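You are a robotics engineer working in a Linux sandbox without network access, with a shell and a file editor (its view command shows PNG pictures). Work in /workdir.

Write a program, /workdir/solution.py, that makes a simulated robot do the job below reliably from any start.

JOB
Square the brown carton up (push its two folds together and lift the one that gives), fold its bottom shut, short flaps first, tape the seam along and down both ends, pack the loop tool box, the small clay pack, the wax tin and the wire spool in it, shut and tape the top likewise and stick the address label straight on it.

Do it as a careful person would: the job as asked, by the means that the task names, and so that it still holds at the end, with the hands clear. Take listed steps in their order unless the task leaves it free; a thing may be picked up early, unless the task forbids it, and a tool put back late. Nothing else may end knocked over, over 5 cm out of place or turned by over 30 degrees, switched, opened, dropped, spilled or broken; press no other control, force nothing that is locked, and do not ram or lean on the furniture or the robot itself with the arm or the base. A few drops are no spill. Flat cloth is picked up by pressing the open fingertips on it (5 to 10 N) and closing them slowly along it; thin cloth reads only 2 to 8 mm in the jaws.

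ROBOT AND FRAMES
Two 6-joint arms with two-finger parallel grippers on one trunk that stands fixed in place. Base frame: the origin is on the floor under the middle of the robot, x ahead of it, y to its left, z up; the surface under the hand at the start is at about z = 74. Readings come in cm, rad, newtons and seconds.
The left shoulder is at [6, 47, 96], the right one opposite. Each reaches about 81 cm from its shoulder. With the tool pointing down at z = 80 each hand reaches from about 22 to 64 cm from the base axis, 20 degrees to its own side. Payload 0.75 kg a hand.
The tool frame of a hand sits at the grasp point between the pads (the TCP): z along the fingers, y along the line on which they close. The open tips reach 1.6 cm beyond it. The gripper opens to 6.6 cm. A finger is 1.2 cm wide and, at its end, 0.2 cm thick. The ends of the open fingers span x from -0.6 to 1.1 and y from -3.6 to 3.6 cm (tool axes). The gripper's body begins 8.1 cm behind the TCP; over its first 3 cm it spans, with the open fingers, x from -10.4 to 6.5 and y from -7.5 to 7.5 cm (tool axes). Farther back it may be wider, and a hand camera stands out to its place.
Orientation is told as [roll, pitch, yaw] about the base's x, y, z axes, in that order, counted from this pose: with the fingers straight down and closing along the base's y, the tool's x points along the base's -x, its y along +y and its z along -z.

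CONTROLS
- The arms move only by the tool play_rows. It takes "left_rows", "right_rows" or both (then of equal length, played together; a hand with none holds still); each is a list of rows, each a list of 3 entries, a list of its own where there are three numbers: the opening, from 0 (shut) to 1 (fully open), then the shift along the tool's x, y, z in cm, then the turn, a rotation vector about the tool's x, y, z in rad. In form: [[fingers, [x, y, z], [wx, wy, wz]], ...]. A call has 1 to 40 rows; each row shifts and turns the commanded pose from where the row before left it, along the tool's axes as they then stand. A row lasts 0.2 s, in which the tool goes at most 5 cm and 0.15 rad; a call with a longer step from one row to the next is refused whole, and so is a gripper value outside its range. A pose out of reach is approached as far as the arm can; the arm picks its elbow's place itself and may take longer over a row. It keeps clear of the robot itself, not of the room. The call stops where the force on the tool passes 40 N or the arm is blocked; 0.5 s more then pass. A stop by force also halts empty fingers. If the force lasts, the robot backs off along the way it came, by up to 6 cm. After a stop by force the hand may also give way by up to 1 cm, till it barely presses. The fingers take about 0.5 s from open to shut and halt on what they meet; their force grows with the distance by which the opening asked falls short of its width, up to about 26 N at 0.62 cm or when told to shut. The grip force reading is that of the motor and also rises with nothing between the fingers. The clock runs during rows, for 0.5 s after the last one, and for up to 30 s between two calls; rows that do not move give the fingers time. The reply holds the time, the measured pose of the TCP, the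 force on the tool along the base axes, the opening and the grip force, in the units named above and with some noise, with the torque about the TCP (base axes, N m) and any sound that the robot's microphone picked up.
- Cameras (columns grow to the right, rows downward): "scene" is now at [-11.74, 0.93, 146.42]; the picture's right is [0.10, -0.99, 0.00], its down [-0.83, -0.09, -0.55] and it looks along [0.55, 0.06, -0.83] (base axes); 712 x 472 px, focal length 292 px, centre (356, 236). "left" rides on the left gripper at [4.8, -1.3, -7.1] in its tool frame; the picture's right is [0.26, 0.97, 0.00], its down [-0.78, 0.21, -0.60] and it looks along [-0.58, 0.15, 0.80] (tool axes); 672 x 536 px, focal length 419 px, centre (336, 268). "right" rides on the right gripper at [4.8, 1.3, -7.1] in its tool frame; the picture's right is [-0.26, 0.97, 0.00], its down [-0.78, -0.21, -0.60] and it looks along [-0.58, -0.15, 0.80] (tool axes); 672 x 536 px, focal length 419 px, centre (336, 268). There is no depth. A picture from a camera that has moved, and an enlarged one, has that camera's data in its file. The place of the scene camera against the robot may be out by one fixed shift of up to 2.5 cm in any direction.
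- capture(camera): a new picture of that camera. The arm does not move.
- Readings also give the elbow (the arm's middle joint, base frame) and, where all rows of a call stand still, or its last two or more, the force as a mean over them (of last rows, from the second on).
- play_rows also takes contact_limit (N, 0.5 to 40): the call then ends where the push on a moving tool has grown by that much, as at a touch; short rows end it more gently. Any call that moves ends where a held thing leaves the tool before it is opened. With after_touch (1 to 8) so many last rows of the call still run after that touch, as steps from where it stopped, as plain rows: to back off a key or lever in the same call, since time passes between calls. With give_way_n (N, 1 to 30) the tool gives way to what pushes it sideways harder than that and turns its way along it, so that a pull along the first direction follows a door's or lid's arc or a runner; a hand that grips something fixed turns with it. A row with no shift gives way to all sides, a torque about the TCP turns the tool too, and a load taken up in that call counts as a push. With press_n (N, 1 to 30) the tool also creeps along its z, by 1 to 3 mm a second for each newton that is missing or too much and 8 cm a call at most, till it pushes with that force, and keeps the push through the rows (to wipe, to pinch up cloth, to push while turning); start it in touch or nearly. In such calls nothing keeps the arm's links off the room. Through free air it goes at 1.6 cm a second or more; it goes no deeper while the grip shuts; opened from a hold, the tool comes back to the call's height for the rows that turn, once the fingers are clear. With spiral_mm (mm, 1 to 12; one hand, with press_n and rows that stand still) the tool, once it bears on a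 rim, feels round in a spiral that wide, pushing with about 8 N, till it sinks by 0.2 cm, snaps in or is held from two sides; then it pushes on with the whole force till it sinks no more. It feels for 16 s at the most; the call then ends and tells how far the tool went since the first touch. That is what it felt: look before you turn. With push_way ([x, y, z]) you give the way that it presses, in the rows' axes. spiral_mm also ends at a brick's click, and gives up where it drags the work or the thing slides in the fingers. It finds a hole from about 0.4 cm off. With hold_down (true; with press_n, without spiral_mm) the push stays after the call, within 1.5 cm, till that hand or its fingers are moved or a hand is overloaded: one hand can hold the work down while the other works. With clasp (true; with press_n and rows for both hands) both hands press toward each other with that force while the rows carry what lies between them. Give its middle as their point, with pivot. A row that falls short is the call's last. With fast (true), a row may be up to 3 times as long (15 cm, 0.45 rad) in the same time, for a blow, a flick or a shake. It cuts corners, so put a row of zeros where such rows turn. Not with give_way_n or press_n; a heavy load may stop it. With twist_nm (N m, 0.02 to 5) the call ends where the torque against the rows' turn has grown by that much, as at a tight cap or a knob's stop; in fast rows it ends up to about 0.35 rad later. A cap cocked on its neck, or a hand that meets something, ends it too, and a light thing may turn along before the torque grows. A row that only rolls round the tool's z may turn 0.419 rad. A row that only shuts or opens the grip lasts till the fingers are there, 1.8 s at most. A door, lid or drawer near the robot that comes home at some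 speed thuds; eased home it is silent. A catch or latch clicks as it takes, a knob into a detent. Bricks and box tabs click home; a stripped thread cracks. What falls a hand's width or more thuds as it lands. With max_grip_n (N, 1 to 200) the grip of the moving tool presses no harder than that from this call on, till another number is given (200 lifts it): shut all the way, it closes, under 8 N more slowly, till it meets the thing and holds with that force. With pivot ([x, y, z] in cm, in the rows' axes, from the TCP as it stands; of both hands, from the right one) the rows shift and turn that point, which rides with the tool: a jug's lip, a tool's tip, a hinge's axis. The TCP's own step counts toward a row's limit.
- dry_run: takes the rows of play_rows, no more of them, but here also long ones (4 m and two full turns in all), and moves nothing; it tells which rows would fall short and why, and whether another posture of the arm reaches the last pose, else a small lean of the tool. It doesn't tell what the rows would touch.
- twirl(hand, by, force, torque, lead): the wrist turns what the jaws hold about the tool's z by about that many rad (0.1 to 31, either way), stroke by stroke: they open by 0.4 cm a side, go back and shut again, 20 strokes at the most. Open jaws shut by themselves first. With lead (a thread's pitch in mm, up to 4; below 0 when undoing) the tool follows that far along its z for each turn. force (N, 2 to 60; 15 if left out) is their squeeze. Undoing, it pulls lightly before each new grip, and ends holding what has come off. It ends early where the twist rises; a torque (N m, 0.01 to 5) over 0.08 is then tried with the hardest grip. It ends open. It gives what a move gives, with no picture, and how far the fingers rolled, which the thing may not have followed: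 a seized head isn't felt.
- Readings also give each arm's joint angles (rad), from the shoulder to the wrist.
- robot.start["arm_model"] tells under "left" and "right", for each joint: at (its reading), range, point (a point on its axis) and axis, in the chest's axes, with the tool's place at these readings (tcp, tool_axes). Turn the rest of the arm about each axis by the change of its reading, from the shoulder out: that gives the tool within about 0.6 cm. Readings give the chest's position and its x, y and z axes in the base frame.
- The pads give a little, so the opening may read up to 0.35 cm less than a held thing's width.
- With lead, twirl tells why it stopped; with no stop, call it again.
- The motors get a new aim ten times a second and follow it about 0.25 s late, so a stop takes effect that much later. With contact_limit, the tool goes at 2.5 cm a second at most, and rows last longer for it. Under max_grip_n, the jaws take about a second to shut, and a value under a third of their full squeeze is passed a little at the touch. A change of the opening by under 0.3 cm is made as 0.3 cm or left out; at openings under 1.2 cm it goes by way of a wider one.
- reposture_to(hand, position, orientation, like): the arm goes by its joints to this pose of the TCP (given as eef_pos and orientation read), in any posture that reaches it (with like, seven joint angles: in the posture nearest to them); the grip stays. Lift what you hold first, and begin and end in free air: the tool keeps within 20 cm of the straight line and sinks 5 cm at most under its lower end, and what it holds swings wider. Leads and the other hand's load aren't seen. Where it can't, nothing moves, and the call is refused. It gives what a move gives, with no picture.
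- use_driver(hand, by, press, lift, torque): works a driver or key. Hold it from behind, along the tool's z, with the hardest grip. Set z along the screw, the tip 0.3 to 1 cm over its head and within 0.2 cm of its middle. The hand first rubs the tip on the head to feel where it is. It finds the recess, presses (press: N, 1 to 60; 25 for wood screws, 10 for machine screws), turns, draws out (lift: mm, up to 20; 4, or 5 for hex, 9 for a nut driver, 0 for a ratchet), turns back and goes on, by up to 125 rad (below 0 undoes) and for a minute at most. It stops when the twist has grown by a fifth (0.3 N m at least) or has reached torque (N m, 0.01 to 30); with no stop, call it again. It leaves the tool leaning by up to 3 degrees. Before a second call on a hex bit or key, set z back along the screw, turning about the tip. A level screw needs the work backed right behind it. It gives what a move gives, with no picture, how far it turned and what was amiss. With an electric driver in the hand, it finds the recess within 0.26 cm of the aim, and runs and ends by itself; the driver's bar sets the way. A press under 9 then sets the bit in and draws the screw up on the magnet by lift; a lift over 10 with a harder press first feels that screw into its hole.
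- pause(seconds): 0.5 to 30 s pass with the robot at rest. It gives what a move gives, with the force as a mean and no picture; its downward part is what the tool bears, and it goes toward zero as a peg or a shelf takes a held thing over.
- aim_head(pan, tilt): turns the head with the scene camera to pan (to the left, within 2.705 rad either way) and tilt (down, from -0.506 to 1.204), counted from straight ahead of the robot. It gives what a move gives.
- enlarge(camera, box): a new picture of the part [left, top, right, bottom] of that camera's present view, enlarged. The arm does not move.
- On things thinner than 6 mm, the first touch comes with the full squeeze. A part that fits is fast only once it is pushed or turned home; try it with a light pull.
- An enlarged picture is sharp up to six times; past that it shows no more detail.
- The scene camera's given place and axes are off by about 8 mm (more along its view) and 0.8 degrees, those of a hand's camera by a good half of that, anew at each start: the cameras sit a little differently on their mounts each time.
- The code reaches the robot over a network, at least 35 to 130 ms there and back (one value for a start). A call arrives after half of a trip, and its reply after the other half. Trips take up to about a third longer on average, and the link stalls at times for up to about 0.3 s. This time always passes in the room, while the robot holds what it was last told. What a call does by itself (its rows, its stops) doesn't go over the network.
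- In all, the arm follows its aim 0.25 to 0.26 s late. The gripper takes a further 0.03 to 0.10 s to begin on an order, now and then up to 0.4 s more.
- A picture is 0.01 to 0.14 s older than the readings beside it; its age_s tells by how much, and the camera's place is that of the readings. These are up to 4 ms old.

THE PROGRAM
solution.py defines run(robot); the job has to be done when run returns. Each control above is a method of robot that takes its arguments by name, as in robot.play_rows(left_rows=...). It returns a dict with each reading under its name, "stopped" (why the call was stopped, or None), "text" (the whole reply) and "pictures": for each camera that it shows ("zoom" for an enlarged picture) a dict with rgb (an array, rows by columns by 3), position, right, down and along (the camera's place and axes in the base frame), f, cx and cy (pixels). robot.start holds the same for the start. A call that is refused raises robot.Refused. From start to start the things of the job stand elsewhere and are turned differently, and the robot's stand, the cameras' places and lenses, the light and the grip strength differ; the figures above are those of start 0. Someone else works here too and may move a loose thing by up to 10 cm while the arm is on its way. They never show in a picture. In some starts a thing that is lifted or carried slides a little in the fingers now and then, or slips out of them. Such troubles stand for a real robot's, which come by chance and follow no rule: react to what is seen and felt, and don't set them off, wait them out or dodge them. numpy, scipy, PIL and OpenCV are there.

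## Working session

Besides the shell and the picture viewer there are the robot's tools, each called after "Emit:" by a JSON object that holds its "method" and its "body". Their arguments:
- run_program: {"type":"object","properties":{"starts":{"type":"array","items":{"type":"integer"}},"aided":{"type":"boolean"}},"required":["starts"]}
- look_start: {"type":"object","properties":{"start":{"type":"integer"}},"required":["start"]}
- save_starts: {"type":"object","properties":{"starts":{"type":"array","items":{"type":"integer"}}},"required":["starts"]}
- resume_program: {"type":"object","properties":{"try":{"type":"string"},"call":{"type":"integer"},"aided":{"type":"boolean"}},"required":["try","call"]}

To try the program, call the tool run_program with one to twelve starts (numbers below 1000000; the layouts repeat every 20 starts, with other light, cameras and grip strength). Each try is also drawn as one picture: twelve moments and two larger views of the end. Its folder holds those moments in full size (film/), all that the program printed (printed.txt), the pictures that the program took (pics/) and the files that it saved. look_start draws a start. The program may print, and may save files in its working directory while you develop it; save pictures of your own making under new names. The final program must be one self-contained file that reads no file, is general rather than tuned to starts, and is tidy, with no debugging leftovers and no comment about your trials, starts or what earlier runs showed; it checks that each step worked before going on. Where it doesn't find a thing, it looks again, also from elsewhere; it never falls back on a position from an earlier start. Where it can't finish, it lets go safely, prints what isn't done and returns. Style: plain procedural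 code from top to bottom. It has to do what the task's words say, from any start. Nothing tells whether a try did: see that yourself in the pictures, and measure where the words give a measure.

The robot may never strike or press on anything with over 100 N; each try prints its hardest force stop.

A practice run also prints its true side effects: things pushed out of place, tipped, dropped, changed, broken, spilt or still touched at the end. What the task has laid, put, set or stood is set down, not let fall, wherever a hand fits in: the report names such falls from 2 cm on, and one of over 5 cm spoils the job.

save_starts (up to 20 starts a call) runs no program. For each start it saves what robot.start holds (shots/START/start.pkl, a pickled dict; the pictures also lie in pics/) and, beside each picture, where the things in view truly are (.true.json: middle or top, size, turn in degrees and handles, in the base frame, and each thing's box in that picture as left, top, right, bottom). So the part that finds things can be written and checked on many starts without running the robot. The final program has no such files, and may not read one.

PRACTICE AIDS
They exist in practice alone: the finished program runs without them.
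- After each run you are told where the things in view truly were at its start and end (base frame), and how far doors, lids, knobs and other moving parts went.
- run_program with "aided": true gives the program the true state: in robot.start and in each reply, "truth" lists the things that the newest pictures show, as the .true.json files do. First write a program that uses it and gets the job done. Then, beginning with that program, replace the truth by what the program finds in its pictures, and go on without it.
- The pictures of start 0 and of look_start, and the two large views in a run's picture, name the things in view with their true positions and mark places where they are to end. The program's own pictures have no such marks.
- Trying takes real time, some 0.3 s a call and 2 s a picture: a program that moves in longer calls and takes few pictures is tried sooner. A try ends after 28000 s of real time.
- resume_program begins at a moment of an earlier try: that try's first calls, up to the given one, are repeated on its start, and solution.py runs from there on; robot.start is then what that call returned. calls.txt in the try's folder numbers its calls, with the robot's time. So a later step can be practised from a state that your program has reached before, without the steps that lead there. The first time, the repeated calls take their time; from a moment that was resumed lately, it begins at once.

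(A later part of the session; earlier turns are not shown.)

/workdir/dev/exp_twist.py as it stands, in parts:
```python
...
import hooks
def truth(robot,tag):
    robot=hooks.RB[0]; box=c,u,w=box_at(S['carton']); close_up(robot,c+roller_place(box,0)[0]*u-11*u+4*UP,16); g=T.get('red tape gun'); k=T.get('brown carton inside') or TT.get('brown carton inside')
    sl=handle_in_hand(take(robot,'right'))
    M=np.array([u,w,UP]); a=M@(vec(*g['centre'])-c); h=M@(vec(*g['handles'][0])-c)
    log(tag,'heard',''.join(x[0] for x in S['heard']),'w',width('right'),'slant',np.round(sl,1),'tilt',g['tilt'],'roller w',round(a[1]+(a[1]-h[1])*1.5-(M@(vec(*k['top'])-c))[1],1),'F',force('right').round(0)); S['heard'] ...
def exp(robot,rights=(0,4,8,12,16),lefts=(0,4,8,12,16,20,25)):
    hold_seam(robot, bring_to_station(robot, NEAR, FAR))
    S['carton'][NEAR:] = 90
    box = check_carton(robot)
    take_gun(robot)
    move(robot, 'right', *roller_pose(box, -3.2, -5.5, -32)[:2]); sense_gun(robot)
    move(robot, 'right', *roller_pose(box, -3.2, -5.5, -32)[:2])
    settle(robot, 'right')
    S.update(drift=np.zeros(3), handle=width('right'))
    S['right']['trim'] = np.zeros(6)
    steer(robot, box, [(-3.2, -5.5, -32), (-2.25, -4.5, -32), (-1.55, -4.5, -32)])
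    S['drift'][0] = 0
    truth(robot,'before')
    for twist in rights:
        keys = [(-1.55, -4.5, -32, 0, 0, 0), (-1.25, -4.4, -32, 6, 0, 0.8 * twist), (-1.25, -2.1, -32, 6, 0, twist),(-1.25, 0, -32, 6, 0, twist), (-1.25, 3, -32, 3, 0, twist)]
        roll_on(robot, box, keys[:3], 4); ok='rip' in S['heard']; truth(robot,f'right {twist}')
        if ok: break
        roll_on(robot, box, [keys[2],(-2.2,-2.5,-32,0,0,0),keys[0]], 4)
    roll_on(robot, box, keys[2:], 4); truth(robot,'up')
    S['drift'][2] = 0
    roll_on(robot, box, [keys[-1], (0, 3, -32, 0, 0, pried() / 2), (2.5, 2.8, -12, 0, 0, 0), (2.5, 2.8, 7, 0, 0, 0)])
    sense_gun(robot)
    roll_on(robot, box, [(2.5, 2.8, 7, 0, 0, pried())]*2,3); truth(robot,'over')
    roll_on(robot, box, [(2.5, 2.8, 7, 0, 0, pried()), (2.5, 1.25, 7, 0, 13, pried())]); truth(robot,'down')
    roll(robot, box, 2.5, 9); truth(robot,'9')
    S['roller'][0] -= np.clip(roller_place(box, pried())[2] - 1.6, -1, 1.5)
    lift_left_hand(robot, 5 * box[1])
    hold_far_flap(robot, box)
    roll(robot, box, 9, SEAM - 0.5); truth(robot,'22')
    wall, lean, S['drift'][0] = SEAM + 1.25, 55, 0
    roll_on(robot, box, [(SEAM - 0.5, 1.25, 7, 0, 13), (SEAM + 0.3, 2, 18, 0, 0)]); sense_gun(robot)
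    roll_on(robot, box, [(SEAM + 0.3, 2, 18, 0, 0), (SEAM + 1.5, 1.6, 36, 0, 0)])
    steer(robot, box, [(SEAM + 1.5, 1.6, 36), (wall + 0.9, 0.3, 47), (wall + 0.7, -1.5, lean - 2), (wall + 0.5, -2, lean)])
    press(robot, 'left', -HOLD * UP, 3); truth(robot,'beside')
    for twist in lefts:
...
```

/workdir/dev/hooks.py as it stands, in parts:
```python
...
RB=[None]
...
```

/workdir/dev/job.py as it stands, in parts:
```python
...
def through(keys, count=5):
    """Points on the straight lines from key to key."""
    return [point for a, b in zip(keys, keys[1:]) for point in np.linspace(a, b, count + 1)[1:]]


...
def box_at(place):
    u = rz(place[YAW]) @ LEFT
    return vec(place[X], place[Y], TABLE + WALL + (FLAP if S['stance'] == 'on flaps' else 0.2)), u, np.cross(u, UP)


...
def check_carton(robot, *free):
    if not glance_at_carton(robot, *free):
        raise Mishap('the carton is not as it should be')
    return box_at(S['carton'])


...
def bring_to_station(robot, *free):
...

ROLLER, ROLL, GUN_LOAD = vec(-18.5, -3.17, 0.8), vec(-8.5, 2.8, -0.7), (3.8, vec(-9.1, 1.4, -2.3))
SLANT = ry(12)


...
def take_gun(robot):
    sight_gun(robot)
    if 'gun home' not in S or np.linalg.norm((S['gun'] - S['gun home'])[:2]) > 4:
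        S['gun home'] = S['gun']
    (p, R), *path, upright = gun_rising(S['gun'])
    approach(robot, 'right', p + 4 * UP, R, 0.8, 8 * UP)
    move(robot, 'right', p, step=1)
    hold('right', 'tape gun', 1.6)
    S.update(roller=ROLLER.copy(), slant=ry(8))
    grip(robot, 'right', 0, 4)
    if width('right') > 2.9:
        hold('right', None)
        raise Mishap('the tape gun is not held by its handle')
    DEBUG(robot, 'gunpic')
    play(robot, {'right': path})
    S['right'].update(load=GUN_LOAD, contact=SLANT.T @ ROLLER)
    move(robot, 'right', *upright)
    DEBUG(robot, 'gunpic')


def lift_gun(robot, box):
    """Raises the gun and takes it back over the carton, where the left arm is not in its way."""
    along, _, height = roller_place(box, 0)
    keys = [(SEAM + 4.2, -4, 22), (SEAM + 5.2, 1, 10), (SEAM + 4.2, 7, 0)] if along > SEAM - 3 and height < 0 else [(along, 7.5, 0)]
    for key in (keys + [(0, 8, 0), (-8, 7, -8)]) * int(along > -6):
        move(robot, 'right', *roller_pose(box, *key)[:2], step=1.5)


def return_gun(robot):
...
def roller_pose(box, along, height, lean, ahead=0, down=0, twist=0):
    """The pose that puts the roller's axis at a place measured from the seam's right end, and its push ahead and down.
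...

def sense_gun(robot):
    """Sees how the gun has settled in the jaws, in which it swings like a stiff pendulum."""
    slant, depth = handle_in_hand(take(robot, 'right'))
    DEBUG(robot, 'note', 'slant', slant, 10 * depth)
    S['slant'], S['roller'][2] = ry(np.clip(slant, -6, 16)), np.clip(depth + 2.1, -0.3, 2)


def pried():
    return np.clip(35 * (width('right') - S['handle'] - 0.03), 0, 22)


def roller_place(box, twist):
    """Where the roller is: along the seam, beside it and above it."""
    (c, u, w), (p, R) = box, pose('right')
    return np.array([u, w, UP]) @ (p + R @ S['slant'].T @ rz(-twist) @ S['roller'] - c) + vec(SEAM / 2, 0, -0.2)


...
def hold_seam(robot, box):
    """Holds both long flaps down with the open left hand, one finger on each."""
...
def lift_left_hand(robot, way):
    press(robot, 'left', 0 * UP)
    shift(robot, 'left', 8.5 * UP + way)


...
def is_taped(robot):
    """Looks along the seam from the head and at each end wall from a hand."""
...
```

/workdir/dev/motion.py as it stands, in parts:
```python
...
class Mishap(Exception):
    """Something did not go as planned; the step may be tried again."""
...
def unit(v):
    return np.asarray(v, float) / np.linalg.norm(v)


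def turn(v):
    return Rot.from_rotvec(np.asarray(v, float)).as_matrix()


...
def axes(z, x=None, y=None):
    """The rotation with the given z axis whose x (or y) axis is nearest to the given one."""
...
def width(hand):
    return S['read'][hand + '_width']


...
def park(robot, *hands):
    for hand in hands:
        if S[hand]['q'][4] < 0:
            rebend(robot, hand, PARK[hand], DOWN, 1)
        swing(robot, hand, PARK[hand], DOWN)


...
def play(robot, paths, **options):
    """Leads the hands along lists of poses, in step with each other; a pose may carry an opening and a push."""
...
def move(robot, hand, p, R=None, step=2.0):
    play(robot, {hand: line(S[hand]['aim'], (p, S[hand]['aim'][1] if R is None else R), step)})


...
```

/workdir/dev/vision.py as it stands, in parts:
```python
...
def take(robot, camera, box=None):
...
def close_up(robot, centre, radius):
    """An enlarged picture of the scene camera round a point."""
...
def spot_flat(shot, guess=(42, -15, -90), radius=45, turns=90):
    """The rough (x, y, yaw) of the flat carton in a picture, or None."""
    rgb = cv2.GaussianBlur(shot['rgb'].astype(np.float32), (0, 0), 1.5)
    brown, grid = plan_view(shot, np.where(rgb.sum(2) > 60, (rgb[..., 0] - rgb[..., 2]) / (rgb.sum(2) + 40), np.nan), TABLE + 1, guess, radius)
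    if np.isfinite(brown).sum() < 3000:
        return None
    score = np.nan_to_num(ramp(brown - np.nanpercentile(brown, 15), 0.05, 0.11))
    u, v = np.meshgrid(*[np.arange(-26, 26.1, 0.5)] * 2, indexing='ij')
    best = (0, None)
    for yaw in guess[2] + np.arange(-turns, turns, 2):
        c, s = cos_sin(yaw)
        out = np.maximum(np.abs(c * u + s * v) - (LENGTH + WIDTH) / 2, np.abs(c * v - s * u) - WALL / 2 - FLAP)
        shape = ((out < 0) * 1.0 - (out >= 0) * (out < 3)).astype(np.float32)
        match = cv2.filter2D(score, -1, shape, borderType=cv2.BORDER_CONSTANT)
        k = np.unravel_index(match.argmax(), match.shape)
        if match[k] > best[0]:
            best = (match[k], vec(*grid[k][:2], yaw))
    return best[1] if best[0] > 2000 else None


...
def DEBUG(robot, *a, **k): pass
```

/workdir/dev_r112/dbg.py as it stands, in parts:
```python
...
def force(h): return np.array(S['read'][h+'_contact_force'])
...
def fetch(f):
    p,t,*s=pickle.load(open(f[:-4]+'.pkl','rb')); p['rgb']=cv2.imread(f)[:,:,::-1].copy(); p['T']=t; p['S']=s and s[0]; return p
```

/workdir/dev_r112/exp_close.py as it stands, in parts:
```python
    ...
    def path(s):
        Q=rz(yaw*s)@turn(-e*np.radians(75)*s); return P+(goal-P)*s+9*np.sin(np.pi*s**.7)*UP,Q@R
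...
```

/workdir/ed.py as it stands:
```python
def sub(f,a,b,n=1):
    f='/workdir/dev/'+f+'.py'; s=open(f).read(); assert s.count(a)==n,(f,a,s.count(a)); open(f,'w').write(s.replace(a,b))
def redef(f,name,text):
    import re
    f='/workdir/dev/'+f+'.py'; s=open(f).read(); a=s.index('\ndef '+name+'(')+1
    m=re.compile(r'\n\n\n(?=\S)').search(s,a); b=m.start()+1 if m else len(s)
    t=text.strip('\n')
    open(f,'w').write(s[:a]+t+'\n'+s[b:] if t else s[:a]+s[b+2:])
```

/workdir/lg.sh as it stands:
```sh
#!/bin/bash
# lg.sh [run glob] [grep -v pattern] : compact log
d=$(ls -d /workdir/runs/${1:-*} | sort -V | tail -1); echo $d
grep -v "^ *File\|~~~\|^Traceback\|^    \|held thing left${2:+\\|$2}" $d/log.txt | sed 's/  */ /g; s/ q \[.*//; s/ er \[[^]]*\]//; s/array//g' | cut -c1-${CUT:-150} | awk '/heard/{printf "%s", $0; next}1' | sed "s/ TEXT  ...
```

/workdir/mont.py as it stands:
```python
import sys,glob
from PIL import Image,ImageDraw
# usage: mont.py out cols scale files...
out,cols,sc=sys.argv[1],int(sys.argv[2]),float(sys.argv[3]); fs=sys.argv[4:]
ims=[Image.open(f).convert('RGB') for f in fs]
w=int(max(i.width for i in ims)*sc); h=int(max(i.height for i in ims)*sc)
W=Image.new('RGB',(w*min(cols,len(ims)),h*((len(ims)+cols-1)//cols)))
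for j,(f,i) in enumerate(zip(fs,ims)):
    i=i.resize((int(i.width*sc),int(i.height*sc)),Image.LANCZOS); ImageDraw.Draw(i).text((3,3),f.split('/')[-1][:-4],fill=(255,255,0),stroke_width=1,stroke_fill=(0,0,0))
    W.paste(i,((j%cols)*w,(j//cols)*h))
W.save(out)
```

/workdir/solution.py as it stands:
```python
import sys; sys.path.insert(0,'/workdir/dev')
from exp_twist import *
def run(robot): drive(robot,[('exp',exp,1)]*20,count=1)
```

Emit:
{"method": "resume_program", "body": {"try": "113_start39", "call": 602, "aided": true}}

```text
start 39: the program ran to its end; ended at 1386 s after 88 calls; force stops 0; side effects: none; picture: runs/117_start39/film.png
truly, at the start (base frame, cm): loop tool box middle [62.6, 32.0, 75.2], turned 79.0 degrees; brown carton inside top [44.1, -5.1, 81.8], turned -126.0 degrees; small clay pack middle [45.7, 31.7, 75.6], turned 161.0 degrees; wax tin middle [28.1, 27.8, 75.3], turned 97.0 degrees; wire spool middle [31.7, 13.7, 75.7], turned 171.0 degrees; address label middle [53.5, 15.0, 81.5], turned -76.0 degrees; brown carton back bottom flap middle [31.7, -14.6, 75.1], turned to 0.0 degrees (shut 90.0, open 0.0); brown carton front bottom flap middle [40.5, -2.5, 74.2], turned to 0.0 degrees (shut 90.0, open 0.0); brown carton back wall middle [38.7, -19.7, 75.1], turned to 178.0 degrees (shut 90.0, open 0.0); brown carton left bottom flap middle [42.9, 0.1, 74.8], turned to 0.0 degrees (shut 90.0, open 0.0); lid middle [41.0, 47.5, 84.6], turned -90.0 degrees; brown carton left wall middle [49.6, -4.7, 74.8], turned to 2.0 degrees (shut 90.0, open 0.0); shellac tub middle [41.0, 47.5, 79.4], turned -90.0 degrees; brown carton back top flap middle [45.7, -24.8, 75.1], turned to 0.0 degrees (shut 90.0, open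 0.0); label feeder middle [56.0, 15.7, 77.7], turned -76.0 degrees; brown carton front top flap middle [54.5, -12.7, 74.2], turned to 0.0 degrees (shut 90.0, open 0.0)
truly, at the end (base frame, cm): address label middle [53.5, 15.0, 81.5], turned -76.0 degrees; lid middle [41.0, 47.5, 84.6], turned -90.0 degrees; lid middle [41.0, -67.0, 84.6], turned -90.0 degrees; shellac tub middle [41.0, 47.5, 79.4], turned -90.0 degrees; clay slip tub middle [41.0, -67.0, 79.4], turned -90.0 degrees; red tape gun middle [47.8, -42.6, 76.9], turned 5.0 degrees
truly, parts that move: brown carton back bottom flap turns from 90 (shut) to 0 (open) degrees: 0 at the start, 0 to 0 on the way, 0 at the end; brown carton front bottom flap turns from 90 (shut) to 0 (open) degrees: 0 at the start, 0 to 0 on the way, 0 at the end; brown carton back wall turns from 90 (shut) to 0 (open) degrees: 178 at the start, 91.6 to 178 on the way, 91.6 at the end; brown carton left bottom flap turns from 90 (shut) to 0 (open) degrees: 0 at the start, 0 to 0 on the way, 0 at the end; brown carton left wall turns from 90 (shut) to 0 (open) degrees: 2 at the start, 2 to 88.4 on the way, 88.4 at the end; brown carton back top flap turns from 90 (shut) to 0 (open) degrees: 0 at the start, 0 to 90.4 on the way, 90.3 at the end; brown carton front top flap turns from 90 (shut) to 0 (open) degrees: 0 at the start, 0 to 90.5 on the way, 90.3 at the end; brown carton left top flap turns from 90 (shut) to 0 (open) degrees: 97.7 at the start, 97.7 to 97.7 on the way, 97.7 at the end
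While trying to exp: the roller has snagged
FAILED exp
```

```bash
cd /workdir; CUT=200 ./lg.sh | grep -v "carton \[\|gun 0\|tape \[" | sed 's/^ \[.*[pP]\([a-z0-9]* \)heard/\1heard/'
```

```text
/workdir/runs/117_start39
[627] note slant 8.0 -14.5
before heard w 2.27 slant [11.2 -0.9] tilt 89 roller w -1.4 F [ 0. -8. 0.]right 0 heard w 2.43 slant [ 8.5 -0.8] tilt 90 roller w -1.3 F [ 4. -1. -13.]right 4 heard w 2.54 slant [ 8. -0.8] tilt 90 roller w -1.4 F [ 2. -1. -11.] [645] ripright 8 heard r w 2.62 slant [-2.4 -0.4] tilt 89 roller w -1.5 F [ 5. -1. -11.]up heard w 2.67 slant [ 6.5 -1.5] tilt 89 roller w -1.7 F [ 0. -2. -11.][656] note slant 12.3 -11.9
over heard w 2.38 slant [ 9.6 -1. ] tilt 95 roller w 0.1 F [ 1. -2. -1.]down heard w 2.4 slant [ 8.6 -1.3] tilt 94 roller w -0.5 F [ 1. -2. -1.][665] MISHAP the roller has snagged
[665] at l tip [31.5 -4.7 84.3] e [-0.3 -0.1 -0.1] F [-1. -0. 19.] w 4.24
[665] at r tip [ 35.2 -18.7 103.6] e [ 0.3 -0.8 -0.9] F [-0. -9. -2.] w 2.54
where roll:428 < exp:32
 [667] snap, rip [669] rip [672] snap== FAILED 16 exp tries 1 call 690 t 1386.4 gun [47.8, -42.6] 5.0
```

```bash
cd /workdir; d=runs/117_start39; ls $d/pics | tr '\n' ' '; grep "tape \[" $d/log.txt | cut -c1-150; python3 mont.py v/a.png 4 0.55 $(ls $d/pics/*right.png | sed -n 3,11p | sed 7d)
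```

```text
663_zoom.json 663_zoom.png 666_zoom.json 666_zoom.png 672_zoom.json 672_zoom.png 675_right.json 675_right.png 678_right.json 678_right.png 688_right.json 688_right.png 694_zoom.json 694_zoom.png 696_right.json 696_right.png 698_zoom.json 698_zoom.png 700_right.json 700_right.png 703_zoom.json 703_zoom.png 705_right.json 705_right.png 708_zoom.json 708_zoom.png 710_right.json 710_right.png 712_zoom.json 712_zoom.png 714_right.json 714_right.png 718_right.json 718_right.png 720_zoom.json 720_zoom.png 722_right.json 722_right.png 724_zoom.json 724_zoom.png 726_right.json 726_right.png 728_zoom.json 728_zoom.png [632] tape [ -1.6  -4.5 -32. ] r [-2.8  0.7 -4.5] F [-1. -8.  0.] L [-0. -1. 19.] w 2.27 q [ 0.6  0.4  2.8 -2.7  1.8  0.6] 21.7
```

View /workdir/v/a.png

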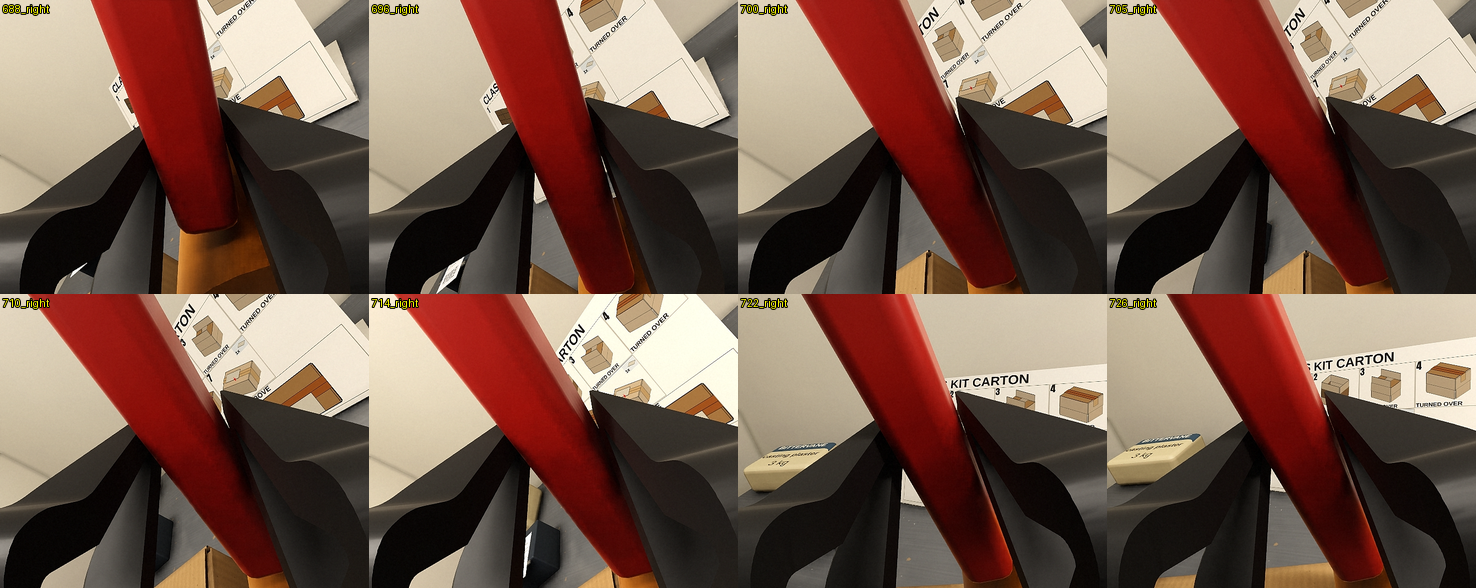

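```bash
cd /workdir; python3 - <<'E'
import cv2,numpy as np
fs=['runs/117_start39/pics/710_right.png','runs/116_start39/s/0668_g.png','runs/116_start39/s/0641_g.png','runs/117_start39/pics/722_right.png']
ims=[cv2.imread(f)[:, 20:500] for f in fs]
cv2.imwrite('v/a.png',cv2.resize(np.hstack(ims),None,fx=.8,fy=.8))
E
```

```text
(no output)
```

View /workdir/v/a.png

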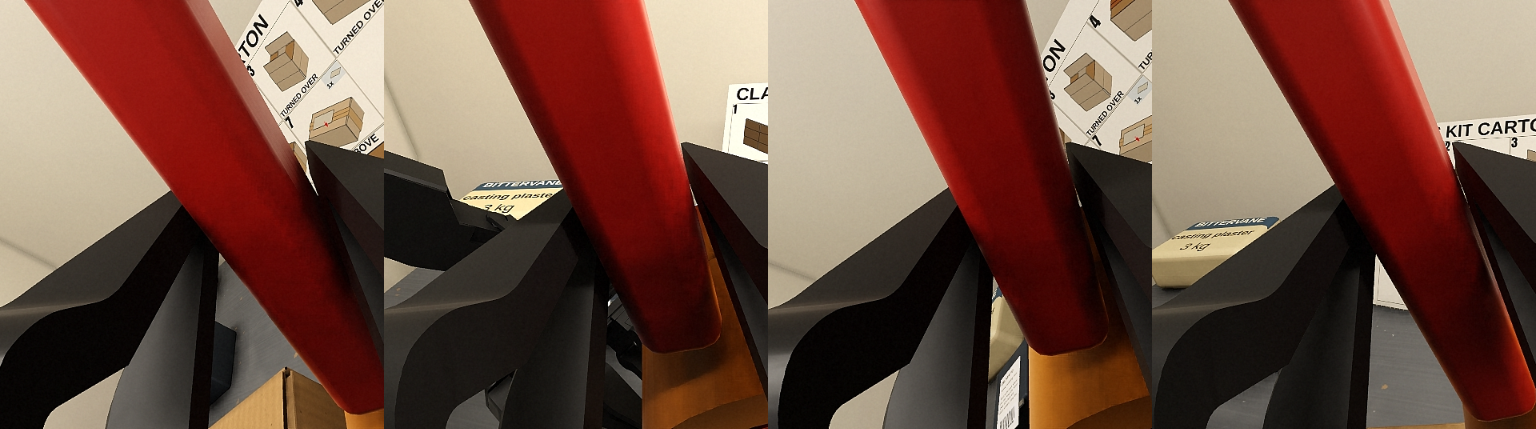

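```bash
cd /workdir; cat > /tmp/e.py <<'E'
from ed import *
redef('vision','handle_in_hand','''
def handle_in_hand(shot):
    """From the outline of the held gun's red handle: its slant in the jaws, and the place of its near face's lower end."""
    r, g, b = np.moveaxis(cv2.GaussianBlur(shot['rgb'].astype(np.float32), (0, 0), 1), 2, 0)
    red, rows, (p, R), sides = r - 2 * g + b, np.arange(160), shot['tool'], []
    _, labels, stats, _ = cv2.connectedComponentsWithStats(np.uint8(red > 0.25 * r + 5)[rows])
    if stats[1:, cv2.CC_STAT_AREA].max(initial=0) < 8000:
        raise Mishap('the handle of the tape gun is not seen in the hand')
    handle = labels == 1 + stats[1:, cv2.CC_STAT_AREA].argmax()
    for side, columns in ((1, handle.argmax(1)), (-1, red.shape[1] - 1 - handle[:, ::-1].argmax(1))):
        near = np.clip(columns[:, None] + np.arange(-4, 5), 1, red.shape[1] - 2)
        rise = np.maximum(side * (red[rows[:, None], near + 1] - red[rows[:, None], near - 1]), 0.01) ** 3
        sides.append(theilslopes((near * rise).sum(1) / rise.sum(1), rows, method='joint')[:2])
    rows = np.arange(160, len(red))
    middle = np.polyval(np.mean(sides, 0), rows)
    last = np.append(map_coordinates(red - 0.45 * r, [rows, middle], order=1)[:-1] < 0, True).argmax()
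    facing, lens = R.T @ axes(shot['along'], x=shot['right']), R.T @ (shot['position'] - p)

    def ray(column, row):
        return facing @ vec(column - shot['cx'], row - shot['cy'], shot['f'])

    planes = [unit(np.cross(ray(start, 0), ray(start + 100 * slope, 100))) for slope, start in sides]
    along, between, end = np.cross(*planes), planes[0] - planes[1], ray(middle[last], rows[last])
    slant = np.degrees(np.arctan(along[2] / along[0]))
    return slant, ry(slant) @ (lens + 2.3 * end / abs(end @ between))
''')
E
PYTHONPATH=/workdir python3 /tmp/e.py; cat > /tmp/hm2.py <<'E'
import sys,glob,json; sys.path.insert(0,'/workdir/dev')
from dbg import *
fs=sorted(glob.glob(sys.argv[1]+'/s/*_g.png')); ref=fetch('/workdir/runs/116_start39/s/0629_g.png')
for f in fs or sorted(glob.glob(sys.argv[1]+'/pics/*right.png'))[2:]:
    s=fetch(f) if fs else dict(ref,rgb=cv2.imread(f)[:,:,::-1])
    a,b=handle_in_hand(s); print(f.split('/')[-1][:4],round(a,1),b.round(2),end='; ')
print()
E
python3 /tmp/hm2.py runs/116_start39;python3 /tmp/hm2.py runs/117_start39
```

```text
0625 11.1 [-3.27  0.13 -1.53]; 0629 7.7 [-3.12  0.21 -1.33]; 0637 7.3 [-3.17  0.21 -1.32]; 0641 0.7 [-4.66  0.29 -1.24]; 0646 3.7 [-4.36  0.27 -1.31]; 0652 3.2 [-4.37  0.28 -1.33]; 0668 1.9 [-4.11  0.47 -1.39]; 0675 2.1 [-4.54  0.26 -1.36]; 0680 -1.3 [-4.89 -1.72 -1.29]; 0685 1.7 [-4.99 -1.64 -1.3 ]; 0690 7.8 [-4.34 -1.42 -1.53]; 0694 4.0 [-4.96 -1.38 -1.36]; 
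688_ 7.9 [-3.24  0.19 -1.38]; 696_ 11.3 [-7.79  0.87 -0.88]; 700_ 8.5 [-8.06  1.62 -0.79]; 705_ 8.0 [-8.03  2.   -0.77]; 710_ -2.3 [-12.68   2.31  -0.44]; 714_ 6.5 [-6.86  2.42 -1.52]; 718_ 12.3 [-6.73  1.32 -1.17]; 722_ 9.8 [-7.49  1.53 -0.98]; 726_ 8.6 [-7.11  1.65 -1.31]; 
```

```bash
cd /workdir; cat > /tmp/e.py <<'E'
from ed import *
sub('vision',"""        raise Mishap('the handle of the tape gun is not seen in the hand')
""","""        return None
""")
redef('job','sense_gun','''
def sense_gun(robot):
    """Sees how the gun sits in the jaws, in which it may swing aside and slide; tells how far it has slid."""
    seen = handle_in_hand(take(robot, 'right'))
    if seen is not None:
        DEBUG(robot, 'note', 'slant', *seen, width('right') * 100)
        S['slant'] = ry(np.clip(seen[0], -4, 14))
        S['roller'] = ROLLER + np.clip(seen[1] - HANDLE_END, (-4.5, 0, -0.8), (2.5, 0, 0.8))
        S['right']['contact'] = S['slant'].T @ S['roller']
    return abs(S['roller'][0] - ROLLER[0])
''')
sub('job',"SLANT = ry(12)\n","HANDLE_END, SLANT = vec(-3.2, 0, -1.3), ry(12)\n")
sub('job',"S.update(roller=ROLLER.copy(), slant=ry(8))","S.update(roller=ROLLER, slant=ry(8))")
sub('job',"""    S['roller'][0] -= np.clip(roller_place(box, pried())[2] - 1.6, -1, 1.5)
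""","""    box[0][2] += np.clip(roller_place(box, pried())[2] - 1.2, -1, 1)
""")
s=open('/workdir/dev/exp_twist.py').read()
s=s.replace("    S['roller'][0] -= np.clip(roller_place(box, pried())[2] - 1.6, -1, 1.5)\n","    log('height',roller_place(box, pried())[2]); box[0][2] += np.clip(roller_place(box, pried())[2] - 1.2, -1, 1)\n")
s=s.replace("np.round(sl,1)","round(sl[0],1),sl[1].round(1)").replace("2.8","4.2").replace("(-1.25, 3, -32","(-1.25, 4.2, -32").replace("(0, 3, -32","(0, 4.2, -32")
open('/workdir/dev/exp_twist.py','w').write(s)
E
PYTHONPATH=/workdir python3 /tmp/e.py
```

```text
(no output)
```

Emit:
{"method": "resume_program", "body": {"try": "113_start39", "call": 602, "aided": true}}

```text
start 39: the program ran to its end; ended at 1486 s after 148 calls; force stops 0; side effects: none; picture: runs/118_start39/film.png
truly, at the start (base frame, cm): loop tool box middle [62.6, 32.0, 75.2], turned 79.0 degrees; brown carton inside top [44.1, -5.1, 81.8], turned -126.0 degrees; small clay pack middle [45.7, 31.7, 75.6], turned 161.0 degrees; wax tin middle [28.1, 27.8, 75.3], turned 97.0 degrees; wire spool middle [31.7, 13.7, 75.7], turned 171.0 degrees; address label middle [53.5, 15.0, 81.5], turned -76.0 degrees; brown carton back bottom flap middle [31.7, -14.6, 75.1], turned to 0.0 degrees (shut 90.0, open 0.0); brown carton front bottom flap middle [40.5, -2.5, 74.2], turned to 0.0 degrees (shut 90.0, open 0.0); brown carton back wall middle [38.7, -19.7, 75.1], turned to 178.0 degrees (shut 90.0, open 0.0); brown carton left bottom flap middle [42.9, 0.1, 74.8], turned to 0.0 degrees (shut 90.0, open 0.0); lid middle [41.0, 47.5, 84.6], turned -90.0 degrees; brown carton left wall middle [49.6, -4.7, 74.8], turned to 2.0 degrees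 (shut 90.0, open 0.0); shellac tub middle [41.0, 47.5, 79.4], turned -90.0 degrees; brown carton back top flap middle [45.7, -24.8, 75.1], turned to 0.0 degrees (shut 90.0, open 0.0); label feeder middle [56.0, 15.7, 77.7], turned -76.0 degrees; brown carton front top flap middle [54.5, -12.7, 74.2], turned to 0.0 degrees (shut 90.0, open 0.0)
truly, at the end (base frame, cm): brown carton middle [41.0, -8.6, 79.0], turned -77.0 degrees; wax tin middle [30.3, -11.1, 79.2], turned -178.0 degrees; wire spool middle [37.5, -9.4, 78.8], turned -126.0 degrees; address label middle [53.5, 15.0, 81.5], turned -76.0 degrees; lid middle [41.0, 47.5, 84.6], turned -90.0 degrees; lid middle [41.0, -67.0, 84.6], turned -90.0 degrees; shellac tub middle [41.0, 47.5, 79.4], turned -90.0 degrees; clay slip tub middle [41.0, -67.0, 79.4], turned -90.0 degrees; red tape gun middle [45.0, -43.1, 76.9], turned 6.0 degrees
truly, parts that move: brown carton back bottom flap turns from 90 (shut) to 0 (open) degrees: 0 at the start, 0 to 0 on the way, 0 at the end; brown carton front bottom flap turns from 90 (shut) to 0 (open) degrees: 0 at the start, 0 to 0 on the way, 0 at the end; brown carton back wall turns from 90 (shut) to 0 (open) degrees: 178 at the start, 91.6 to 178 on the way, 91.7 at the end; brown carton left bottom flap turns from 90 (shut) to 0 (open) degrees: 0 at the start, 0 to 89.7 on the way, 89.7 at the end; brown carton left wall turns from 90 (shut) to 0 (open) degrees: 2 at the start, 2 to 88.4 on the way, 88.3 at the end; brown carton back top flap turns from 90 (shut) to 0 (open) degrees: 0 at the start, 0 to 90.5 on the way, 53.4 at the end; brown carton front top flap turns from 90 (shut) to 0 (open) degrees: 0 at the start, 0 to 90.6 on the way, 53.4 at the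 end; brown carton left top flap turns from 90 (shut) to 0 (open) degrees: 97.7 at the start, 97.7 to 97.7 on the way, 97.7 at the end
FAILED exp
```

Emit:
{"method": "resume_program", "body": {"try": "113_start38", "call": 337, "aided": true}}

```text
start 38: the program ran to its end; ended at 991 s after 158 calls; force stops 0; side effects: none; picture: runs/119_start38/film.png
truly, at the start (base frame, cm): brown carton middle [41.4, -12.8, 74.2], turned -88.0 degrees; loop tool box middle [44.2, 18.0, 75.2], turned 78.0 degrees; brown carton inside top [37.2, -12.9, 81.8], turned -88.0 degrees; small clay pack middle [33.1, 5.3, 75.6], turned -74.0 degrees; wax tin middle [33.5, 16.5, 75.3], turned -65.0 degrees; wire spool middle [61.2, 26.7, 75.7], turned -144.0 degrees; address label middle [60.3, 8.8, 81.5], turned -62.0 degrees; brown carton left bottom flap middle [33.0, -9.5, 74.8], turned to 0.0 degrees (shut 90.0, open 0.0); brown carton front bottom flap middle [32.7, -13.1, 74.2], turned to 0.0 degrees (shut 90.0, open 0.0); brown carton left wall middle [41.2, -9.3, 74.8], turned to 2.0 degrees (shut 90.0, open 0.0); brown carton back bottom flap middle [33.3, -28.0, 75.1], turned to 0.0 degrees (shut 90.0, open 0.0); lid middle [46.0, 42.5, 84.6], turned -90.0 degrees; brown carton back wall middle [41.9, -27.7, 75.1], turned to 178.0 degrees (shut 90.0, open 0.0); brown carton left top flap middle [49.5, -9.0, 74.8], turned to 0.0 degrees (shut 90.0, open 0.0); brown carton front top flap middle [50.0, -12.5, 74.2], turned to 0.0 degrees (shut 90.0, open 0.0); brown carton back top flap middle [50.5, -27.4, 75.1], turned to 0.0 degrees (shut 90.0, open 0.0)
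truly, at the end (base frame, cm): brown carton middle [26.8, -12.4, 86.4], turned -73.0 degrees; loop tool box middle [44.3, 18.1, 75.2], turned 78.0 degrees; brown carton inside top [34.1, -10.1, 90.6], turned -73.0 degrees; small clay pack middle [33.7, 33.0, 75.6], turned -179.0 degrees; wax tin middle [35.9, 23.6, 75.3], turned 114.0 degrees; wire spool middle [61.2, 26.7, 75.7], turned -144.0 degrees; address label middle [60.3, 8.8, 81.5], turned -62.0 degrees; lid middle [46.0, 42.5, 84.6], turned -90.0 degrees; lid middle [46.0, -72.0, 84.6], turned -90.0 degrees; shellac tub middle [46.0, 42.5, 79.4], turned -90.0 degrees; clay slip tub middle [46.0, -72.0, 79.4], turned -90.0 degrees; brown carton right wall middle [37.6, -21.1, 86.4], turned to 87.4 degrees (shut 90.0, open 0.0); red tape gun middle [50.6, -48.5, 76.9], turned 4.0 degrees; brown carton right bottom flap middle [36.6, -17.5, 90.1], turned to 100.3 degrees (shut 90.0, open 0.0)
truly, parts that move: brown carton left bottom flap turns from 90 (shut) to 0 (open) degrees: 0 at the start, -1.1 to 161.8 on the way, 94.7 at the end; brown carton front bottom flap turns from 90 (shut) to 0 (open) degrees: 0 at the start, -24.1 to 90.4 on the way, 90.3 at the end; brown carton left wall turns from 90 (shut) to 0 (open) degrees: 2 at the start, 2 to 135 on the way, 87.4 at the end; brown carton back bottom flap turns from 90 (shut) to 0 (open) degrees: 0 at the start, -26.2 to 90.6 on the way, 90.6 at the end; brown carton back wall turns from 90 (shut) to 0 (open) degrees: 178 at the start, 45 to 178 on the way, 92.6 at the end; brown carton left top flap turns from 90 (shut) to 0 (open) degrees: 0 at the start, 0 to 0.6 on the way, 0.5 at the end; brown carton front top flap turns from 90 (shut) to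 0 (open) degrees: 0 at the start, -0.1 to 3 on the way, -0.1 at the end; brown carton back top flap turns from 90 (shut) to 0 (open) degrees: 0 at the start, -0.7 to 3.2 on the way, -0.1 at the end
FAILED exp
```

```bash
cd /workdir; for r in 118 119; do grep -v "carton \[\|gun 0\|tape \[\|TEXT" runs/${r}_*/log.txt | sed 's/  */ /g' | cut -c1-150; done
```

```text
[628] note slant 7.6 [-3.2 0.2 -1.3] 219.0
before heard w 2.19 slant 7.4 [-3.3 0.2 -1.3] tilt 90 roller w -1.4 F [-2. -3. -2.]
right 0 heard w 2.27 slant 6.4 [-3.4 0.5 -1.3] tilt 92 roller w -1.0 F [ 2. -2. -11.]
right 4 heard w 2.38 slant 5.7 [-3.5 0.7 -1.2] tilt 92 roller w -1.0 F [ 2. 0. -11.]
right 8 heard r w 2.46 slant 5.0 [-3.9 0.9 -1.2] tilt 92 roller w -0.7 F [ 3. -1. -11.]
up heard w 2.27 slant 5.1 [-4. 0.5 -1.3] tilt 92 roller w -0.9 F [ -0. 0. -11.]
[656] note slant 4.9 [-4.1 0.3 -1.4] 219.0
over heard w 2.19 slant 4.9 [-4.1 0.2 -1.3] tilt 91 roller w -1.8 F [ 0. 0. -9.]
down heard w 2.19 slant 4.9 [-4.1 0.3 -1.3] tilt 90 roller w -1.7 F [1. 2. 5.]
9 heard w 2.19 slant 5.2 [-4.1 0.3 -1.3] tilt 89 roller w -1.7 F [ 0. -4. 4.]
height 1.1262362095853604
22 heard w 2.19 slant 5.0 [-4.1 0.1 -1.4] tilt 89 roller w -1.9 F [-0. -6. 1.]
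[689] note slant 5.2 [-4.1 0.2 -1.3] 219.0
beside heard w 2.19 slant 5.6 [-4.2 0.2 -1.4] tilt 91 roller w -1.5 F [ 0. -10. -3.]
left 0 heard w 2.24 slant 5.7 [-4.2 0.1 -1.3] tilt 91 roller w -1.4 F [ 1. 3. -4.]
left 4 heard w 2.3 slant 5.7 [-4.2 -0.1 -1.4] tilt 92 roller w -1.3 F [-0. -8. -2.]
left 8 heard w 2.4 slant 4.7 [-4.4 -0.5 -1.3] tilt 92 roller w -1.1 F [-1. -7. -2.]
left 12 heard w 2.51 slant 4.1 [-4.4 -0.7 -1.4] tilt 91 roller w -0.9 F [-2. -7. -2.]
left 16 heard rsr w 2.62 slant 2.7 [-4.6 -1. -1.3] tilt 91 roller w -0.7 F [-0. -2. -2.]
cut heard w 2.67 slant 1.5 [-4.5 -1. -1.3] tilt 94 roller w -0.0 F [-1. 14. -4.]
[742] note tint [-0.1 -0.2 -0.1 -0.1 -0.2 -0.1 -0.4 -0.3 0.1]
[745] note tint [0.1 0.1 1.5]
[749] note tint [0.1 0.1 3.3]
== FAILED 16 exp tries 1 call 750 t 1486.4 gun [45.0, -43.1] 6.0
[349] clasp l tip [33.8 1.8 86.3] e [ 0.3 0.1 -0.1] er [0. 0. 1.] F [-2. 17. 3.] w 0.7 q [0.9 0.4 1.9 1.4 0.4 1.3]
[349] clasp r tip [ 38.9 -20.8 86.4] e [ 0. -0.2 0. ] er [ 0. -0. 0.] F [ -2. -19. 5.] w 6.59 q [ 0.1 0.7 2. 1.5 1.6 -0.5]
[374] note slant 10.4 [-3.7 -0.3 -0.5] 218.0
before heard w 2.18 slant 10.2 [-3.7 -0.4 -0.4] tilt 91 roller w -1.7 F [-2. -2. -5.]
right 0 heard w 2.22 slant 10.3 [-3.8 -0.2 -0.5] tilt 91 roller w -1.9 F [ 0. -3. -11.]
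right 4 heard w 2.32 slant 10.3 [-3.8 0.1 -0.5] tilt 91 roller w -1.9 F [ -0. -2. -10.]
right 8 heard w 2.4 slant 10.0 [-4. 0.2 -0.5] tilt 92 roller w -1.9 F [ 0. -3. -12.]
right 12 heard w 2.5 slant 8.3 [-4.3 0.4 -0.4] tilt 91 roller w -1.6 F [ 2. -4. -9.]
right 16 heard r w 2.62 slant 7.5 [-3.2 1. -1.5] tilt 91 roller w -1.5 F [ 1. -6. -12.]
up heard r w 2.42 slant 6.2 [-5. 0.3 -0.3] tilt 92 roller w -1.4 F [ 1. 1. -10.]
[414] note slant 10.2 [-4.5 -0.1 -0.7] 218.0
over heard w 2.18 slant 10.3 [-4.5 -0.1 -0.7] tilt 94 roller w -0.7 F [-1. 1. -9.]
down heard r w 2.18 slant 11.4 [-4.4 -0. -0.7] tilt 93 roller w -1.0 F [ 1. -1. 8.]
9 heard rrr w 2.18 slant 11.4 [-4.4 -0.1 -0.8] tilt 92 roller w -1.0 F [ 0. -6. 3.]
height 1.0815579563018674
22 heard rrrrrr w 2.18 slant 10.6 [-4.5 -0.1 -0.7] tilt 91 roller w -0.8 F [ 0. -6. 1.]
[449] note slant 10.4 [-4.5 -0.1 -0.7] 218.0
beside heard w 2.18 slant 8.0 [-5.3 -0.2 -0.9] tilt 94 roller w -0.7 F [-1. -9. -4.]
left 0 heard w 2.27 slant 7.4 [-5.5 -0.7 -0.8] tilt 94 roller w -0.3 F [-0. 0. -2.]
left 4 heard sr w 2.38 slant 7.0 [-5.8 -1.1 -0.6] tilt 95 roller w -0.3 F [-0. 3. -1.]
cut heard w 2.39 slant 7.6 [-5.7 -1.1 -0.7] tilt 95 roller w -1.1 F [-1. 12. -5.]
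[487] note tint [3.3 3.4 3.3 3.3 3.3 3.4 3.4 3.4 3.5]
[490] note tint [-0.1 0.1 0.1]
[494] note tint [3.2 3.3 3.2]
== FAILED 7 exp tries 1 call 495 t 990.9 gun [50.6, -48.5] 4.0
```

```bash
cd /workdir; PYTHONPATH=dev python3 - <<'E'
from dbg import *
import glob
s=fetch('runs/116_start39/s/0617_gun.png'); print(s['T'].get('red tape gun'))
for f in ('runs/116_start39/s/0611_carton.png',sorted(glob.glob('runs/114_start33/s/*carton.png'))[1],sorted(glob.glob('runs/119_start38/s/*carton.png'))[-2]):
    s=fetch(f); k=s['S']['carton']; u=rz(k[2])@vec(0,1,0); w=np.cross(u,UP); c=vec(*k[:2],74)
    print(f,k[:4])
    for n,t in s['T'].items():
        if 'carton' in n: print('   ',n[12:],(np.array([u,w,UP])@(vec(*t.get('centre',t.get('top')))-c)).round(2),t.get('now'),t.get('size'))
E
```

```text
Traceback (most recent call last):
  File "<stdin>", line 1, in <module>
  File "/workdir/dev/dbg.py", line 3, in <module>
    from vision import *
  File "/workdir/dev/vision.py", line 1, in <module>
    from motion import *
  File "/workdir/dev/motion.py", line 6, in <module>
    import cv2
ModuleNotFoundError: No module named 'cv2'
```

```bash
cd /workdir; sed -i "s#fetch('runs/116_start39/s/0617_gun.png')#fetch(sorted(glob.glob('runs/116_start39/s/*gun.png'))[0])#; s#('runs/116_start39/s/0611_carton.png',#(sorted(glob.glob('runs/116_start39/s/*carton.png'))[1],#" /tmp/g.py; python3 /tmp/g.py
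```

```text
{'name': 'red tape gun', 'centre': [45.1, -43.3, 76.9], 'size': [30.7, 12.5, 5.8], 'yaw': 6.0, 'tilt': 0, 'foot_top_z': [74.0, 79.8], 'handles': [[35.9, -46.0, 76.9]]}
runs/116_start39/s/0612_carton.png [ 33.19 -10.46  13.31   1.88]
     [0.01 8.03 5.  ] None [22.0, 9.6, 0.4]
     left top flap [7.24 0.49 8.9 ] 97.7 None
     left wall [11.05  0.47  5.  ] 88.4 None
     front top flap [-0.01  4.22  9.8 ] 90.3 None
     back top flap [-0.35 -3.46  9.8 ] 90.3 None
     back wall [-0.35 -7.37  5.  ] 91.6 None
     right top flap [-7.51  0.29  9.4 ] 90.1 None
     right wall [-11.31   0.32   5.  ] 88.4 None
runs/114_start33/s/0233_carton.png [ 33.44 -10.65  12.19  -2.44]
     [ 0.28 -8.16 12.4 ] None [22.0, 9.6, 0.4]
     inside [ 0.28 -0.59 16.7 ] None [20.8, 13.8]
     left bottom flap [ 7.34 -0.6  16.3 ] 96.7 None
     left wall [11.06 -0.31 12.3 ] 87.5 None
     front bottom flap [ 0.3  -4.47 17.2 ] 90.4 None
     back bottom flap [-0.44  3.24 17.3 ] 90.6 None
     back wall [-0.56  7.1  12.6 ] 92.5 None
     right bottom flap [-7.51 -0.53 16.5 ] 99.0 None
     left top flap [10.73 -0.18  4.  ] 1.2 None
     front top flap [ 0.14 -7.99  3.7 ] 0.7 None
     back top flap [-0.8   7.26  4.  ] 0.3 None
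runs/119_start38/s/0361_carton.png [ 33.44 -10.4   13.88  -1.88]
     [ 0.52 -7.53 12.4 ] None [22.0, 9.6, 0.4]
     inside [ 0.59  0.11 16.6 ] None [20.8, 13.8]
     left bottom flap [ 7.62 -0.01 16.5 ] 94.8 None
     left wall [11.41  0.1  12.4 ] 87.4 None
     front bottom flap [ 0.61 -3.7  17.2 ] 90.4 None
     back bottom flap [-0.05  3.97 17.2 ] 90.6 None
     back wall [-0.07  7.77 12.4 ] 92.6 None
     right bottom flap [-7.19  0.35 16.2 ] 100.3 None
     left top flap [11.38  0.2   4.1 ] 0.5 None
     front top flap [ 0.52 -7.53  3.8 ] 0.3 None
     back top flap [-0.09  7.87  3.8 ] 0.4 None
```

```bash
cd /workdir; cat > /tmp/e.py <<'E'
from ed import *
sub('job',"vec(-18.5, -3.17, 0.8)","vec(-18.5, -3.17, -0.4)")
s=open('/workdir/dev/exp_twist.py').read()
a=s.index('def truth'); b=s.index('def exp(')
s=s[:a]+'''def truth(robot,tag,hand=True):
    robot=hooks.RB[0]; box=c,u,w=box_at(S['carton']); close_up(robot,c+roller_place(box,0)[0]*u-11*u+4*UP,16); g=T.get('red tape gun')
    end='bottom' if S['stance']=='on flaps' else 'top'; k=sum(vec(*TT[f'brown carton {x} {end} flap']['centre']) for x in('front','back'))/2
    sl=handle_in_hand(take(robot,'right')) if hand else (0,vec(0))
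    M=np.array([u,w,UP]); a=M@(vec(*g['centre'])-k); h=M@(vec(*g['handles'][0])-k)
    log(tag,'heard',''.join(x[0] for x in S['heard']) or '-','w',width('right'),*(('slant',round(sl[0],1),sl[1].round(1)) if hand else ()),'tilt',g['tilt'],'roller w',round(a[1]+(a[1]-h[1])*1.5,1),'F',force('right').round(0)); ok='rip' in S['heard']; S['heard'].clear(); return ok
def sweep(robot):
    hold_seam(robot, bring_to_station(robot, NEAR, FAR))
    S['carton'][NEAR:] = 90
    box = check_carton(robot)
    take_gun(robot)
    move(robot, 'right', *roller_pose(box, -3, 5, -10)[:2]); move(robot, 'right', *roller_pose(box, 1.5, 3, 7)[:2]); sense_gun(robot)
    S.update(drift=np.zeros(3), handle=width('right')); slant=S['slant']; x=1.5
    for name,values in (('aside',np.arange(-2.4,0,.3)),('aside',np.arange(2.4,0,-.3)),('tilt',np.arange(-12,0,2)),('tilt',np.arange(12,0,-2))):
        for v in values:
            S['drift'][1]=v*(name=='aside'); c,u,w=box
            def P(along,h,f):
                p,R,o,F=roller_pose(box,along,h,7,0,f); at_=c+(along-SEAM/2)*u+h*UP; Q=turn(np.radians(v*(name=='tilt'))*u)
                return at_+Q@(p-at_)+S['drift'][1]*w,Q@R,o,F
            play(robot,{'right':[P(*k) for k in through([(x,2.6,0),(x,2.6,0),(x,2.6,0),(x,1.2,8),(x+2,1.2,8)])]})
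            ok=truth(robot,f'{name} {v:.1f}',False)
            play(robot,{'right':[P(*k) for k in through([(x+2,1.2,8),(x+2,2.6,0)])]})
            if ok: x+=2.2; break
    lift_gun(robot, box)
    lift_left_hand(robot, box[2])
    park(robot, 'left')
    return_gun(robot)
    return is_taped(robot)
'''+s[b:]
open('/workdir/dev/exp_twist.py','w').write(s)
E
python3 /tmp/e.py; sed -i "s/('exp',exp,1)/('exp',sweep,1)/" solution.py
```

```text
(no output)
```

Emit:
{"method": "resume_program", "body": {"try": "113_start39", "call": 602, "aided": true}}

```text
start 39: the program ran to its end; ended at 1434 s after 82 calls; force stops 0; side effects: none; picture: runs/120_start39/film.png
truly, at the start (base frame, cm): loop tool box middle [62.6, 32.0, 75.2], turned 79.0 degrees; brown carton inside top [44.1, -5.1, 81.8], turned -126.0 degrees; small clay pack middle [45.7, 31.7, 75.6], turned 161.0 degrees; wax tin middle [28.1, 27.8, 75.3], turned 97.0 degrees; wire spool middle [31.7, 13.7, 75.7], turned 171.0 degrees; address label middle [53.5, 15.0, 81.5], turned -76.0 degrees; brown carton back bottom flap middle [31.7, -14.6, 75.1], turned to 0.0 degrees (shut 90.0, open 0.0); brown carton front bottom flap middle [40.5, -2.5, 74.2], turned to 0.0 degrees (shut 90.0, open 0.0); brown carton back wall middle [38.7, -19.7, 75.1], turned to 178.0 degrees (shut 90.0, open 0.0); brown carton left bottom flap middle [42.9, 0.1, 74.8], turned to 0.0 degrees (shut 90.0, open 0.0); lid middle [41.0, 47.5, 84.6], turned -90.0 degrees; brown carton left wall middle [49.6, -4.7, 74.8], turned to 2.0 degrees (shut 90.0, open 0.0); shellac tub middle [41.0, 47.5, 79.4], turned -90.0 degrees; brown carton back top flap middle [45.7, -24.8, 75.1], turned to 0.0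 degrees (shut 90.0, open 0.0); label feeder middle [56.0, 15.7, 77.7], turned -76.0 degrees; brown carton front top flap middle [54.5, -12.7, 74.2], turned to 0.0 degrees (shut 90.0, open 0.0)
truly, at the end (base frame, cm): brown carton middle [41.0, -8.6, 79.0], turned -77.0 degrees; address label middle [53.5, 15.0, 81.5], turned -76.0 degrees; lid middle [41.0, 47.5, 84.6], turned -90.0 degrees; lid middle [41.0, -67.0, 84.6], turned -90.0 degrees; shellac tub middle [41.0, 47.5, 79.4], turned -90.0 degrees; clay slip tub middle [41.0, -67.0, 79.4], turned -90.0 degrees; red tape gun middle [43.2, -43.0, 76.9], turned 5.0 degrees
truly, parts that move: brown carton back bottom flap turns from 90 (shut) to 0 (open) degrees: 0 at the start, 0 to 0 on the way, 0 at the end; brown carton front bottom flap turns from 90 (shut) to 0 (open) degrees: 0 at the start, 0 to 0 on the way, 0 at the end; brown carton back wall turns from 90 (shut) to 0 (open) degrees: 178 at the start, 91.6 to 178 on the way, 91.6 at the end; brown carton left bottom flap turns from 90 (shut) to 0 (open) degrees: 0 at the start, 0 to 0 on the way, 0 at the end; brown carton left wall turns from 90 (shut) to 0 (open) degrees: 2 at the start, 2 to 88.4 on the way, 88.4 at the end; brown carton back top flap turns from 90 (shut) to 0 (open) degrees: 0 at the start, 0 to 90.6 on the way, 90.4 at the end; brown carton front top flap turns from 90 (shut) to 0 (open) degrees: 0 at the start, 0 to 90.6 on the way, 90.6 at the end; brown carton left top flap turns from 90 (shut) to 0 (open) degrees: 97.7 at the start, 97.7 to 97.8 on the way, 97.8 at the end
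FAILED exp
```

```bash
cd /workdir; d=$(ls -d runs/* | sort -V | tail -1); echo $d; grep -v "carton \[\|gun 0\|tape \[\|TEXT" $d/log.txt | sed 's/  */ /g' | cut -c1-150
```

```text
runs/120_start39
[628] note slant 7.9 [-3.4 0.3 -1.5] 219.0
aside -2.4 heard - w 2.19 tilt 90 roller w -2.7 F [ 0. -5. 6.]
aside -2.1 heard - w 2.19 tilt 89 roller w -2.4 F [-0. -5. 6.]
aside -1.8 heard - w 2.19 tilt 89 roller w -2.3 F [-0. -6. 6.]
aside -1.5 heard - w 2.19 tilt 89 roller w -2.0 F [ 0. -5. 6.]
aside -1.2 heard - w 2.19 tilt 88 roller w -1.9 F [ 1. -4. 5.]
aside -0.9 heard - w 2.19 tilt 88 roller w -1.8 F [-1. -5. 6.]
aside -0.6 heard - w 2.19 tilt 88 roller w -1.3 F [ 0. -5. 5.]
aside -0.3 heard r w 2.19 tilt 88 roller w -1.1 F [-1. -5. 8.]
aside 2.4 heard r w 2.19 tilt 88 roller w 1.7 F [-3. -5. 4.]
tilt -12.0 heard r w 2.19 tilt 100 roller w -1.1 F [-1. -5. 10.]
tilt 12.0 heard r w 2.19 tilt 74 roller w -1.4 F [-1. -5. 4.]
[676] note tint [ 3.8 3.7 3.8 3.8 -0. -0. -0.1 -0. -0. ]
[679] note tint [-0. -0.3 1.7]
[683] note tint [-0. 0.1 3.5]
== FAILED 16 exp tries 1 call 684 t 1434.2 gun [43.2, -43.0] 5.0
```

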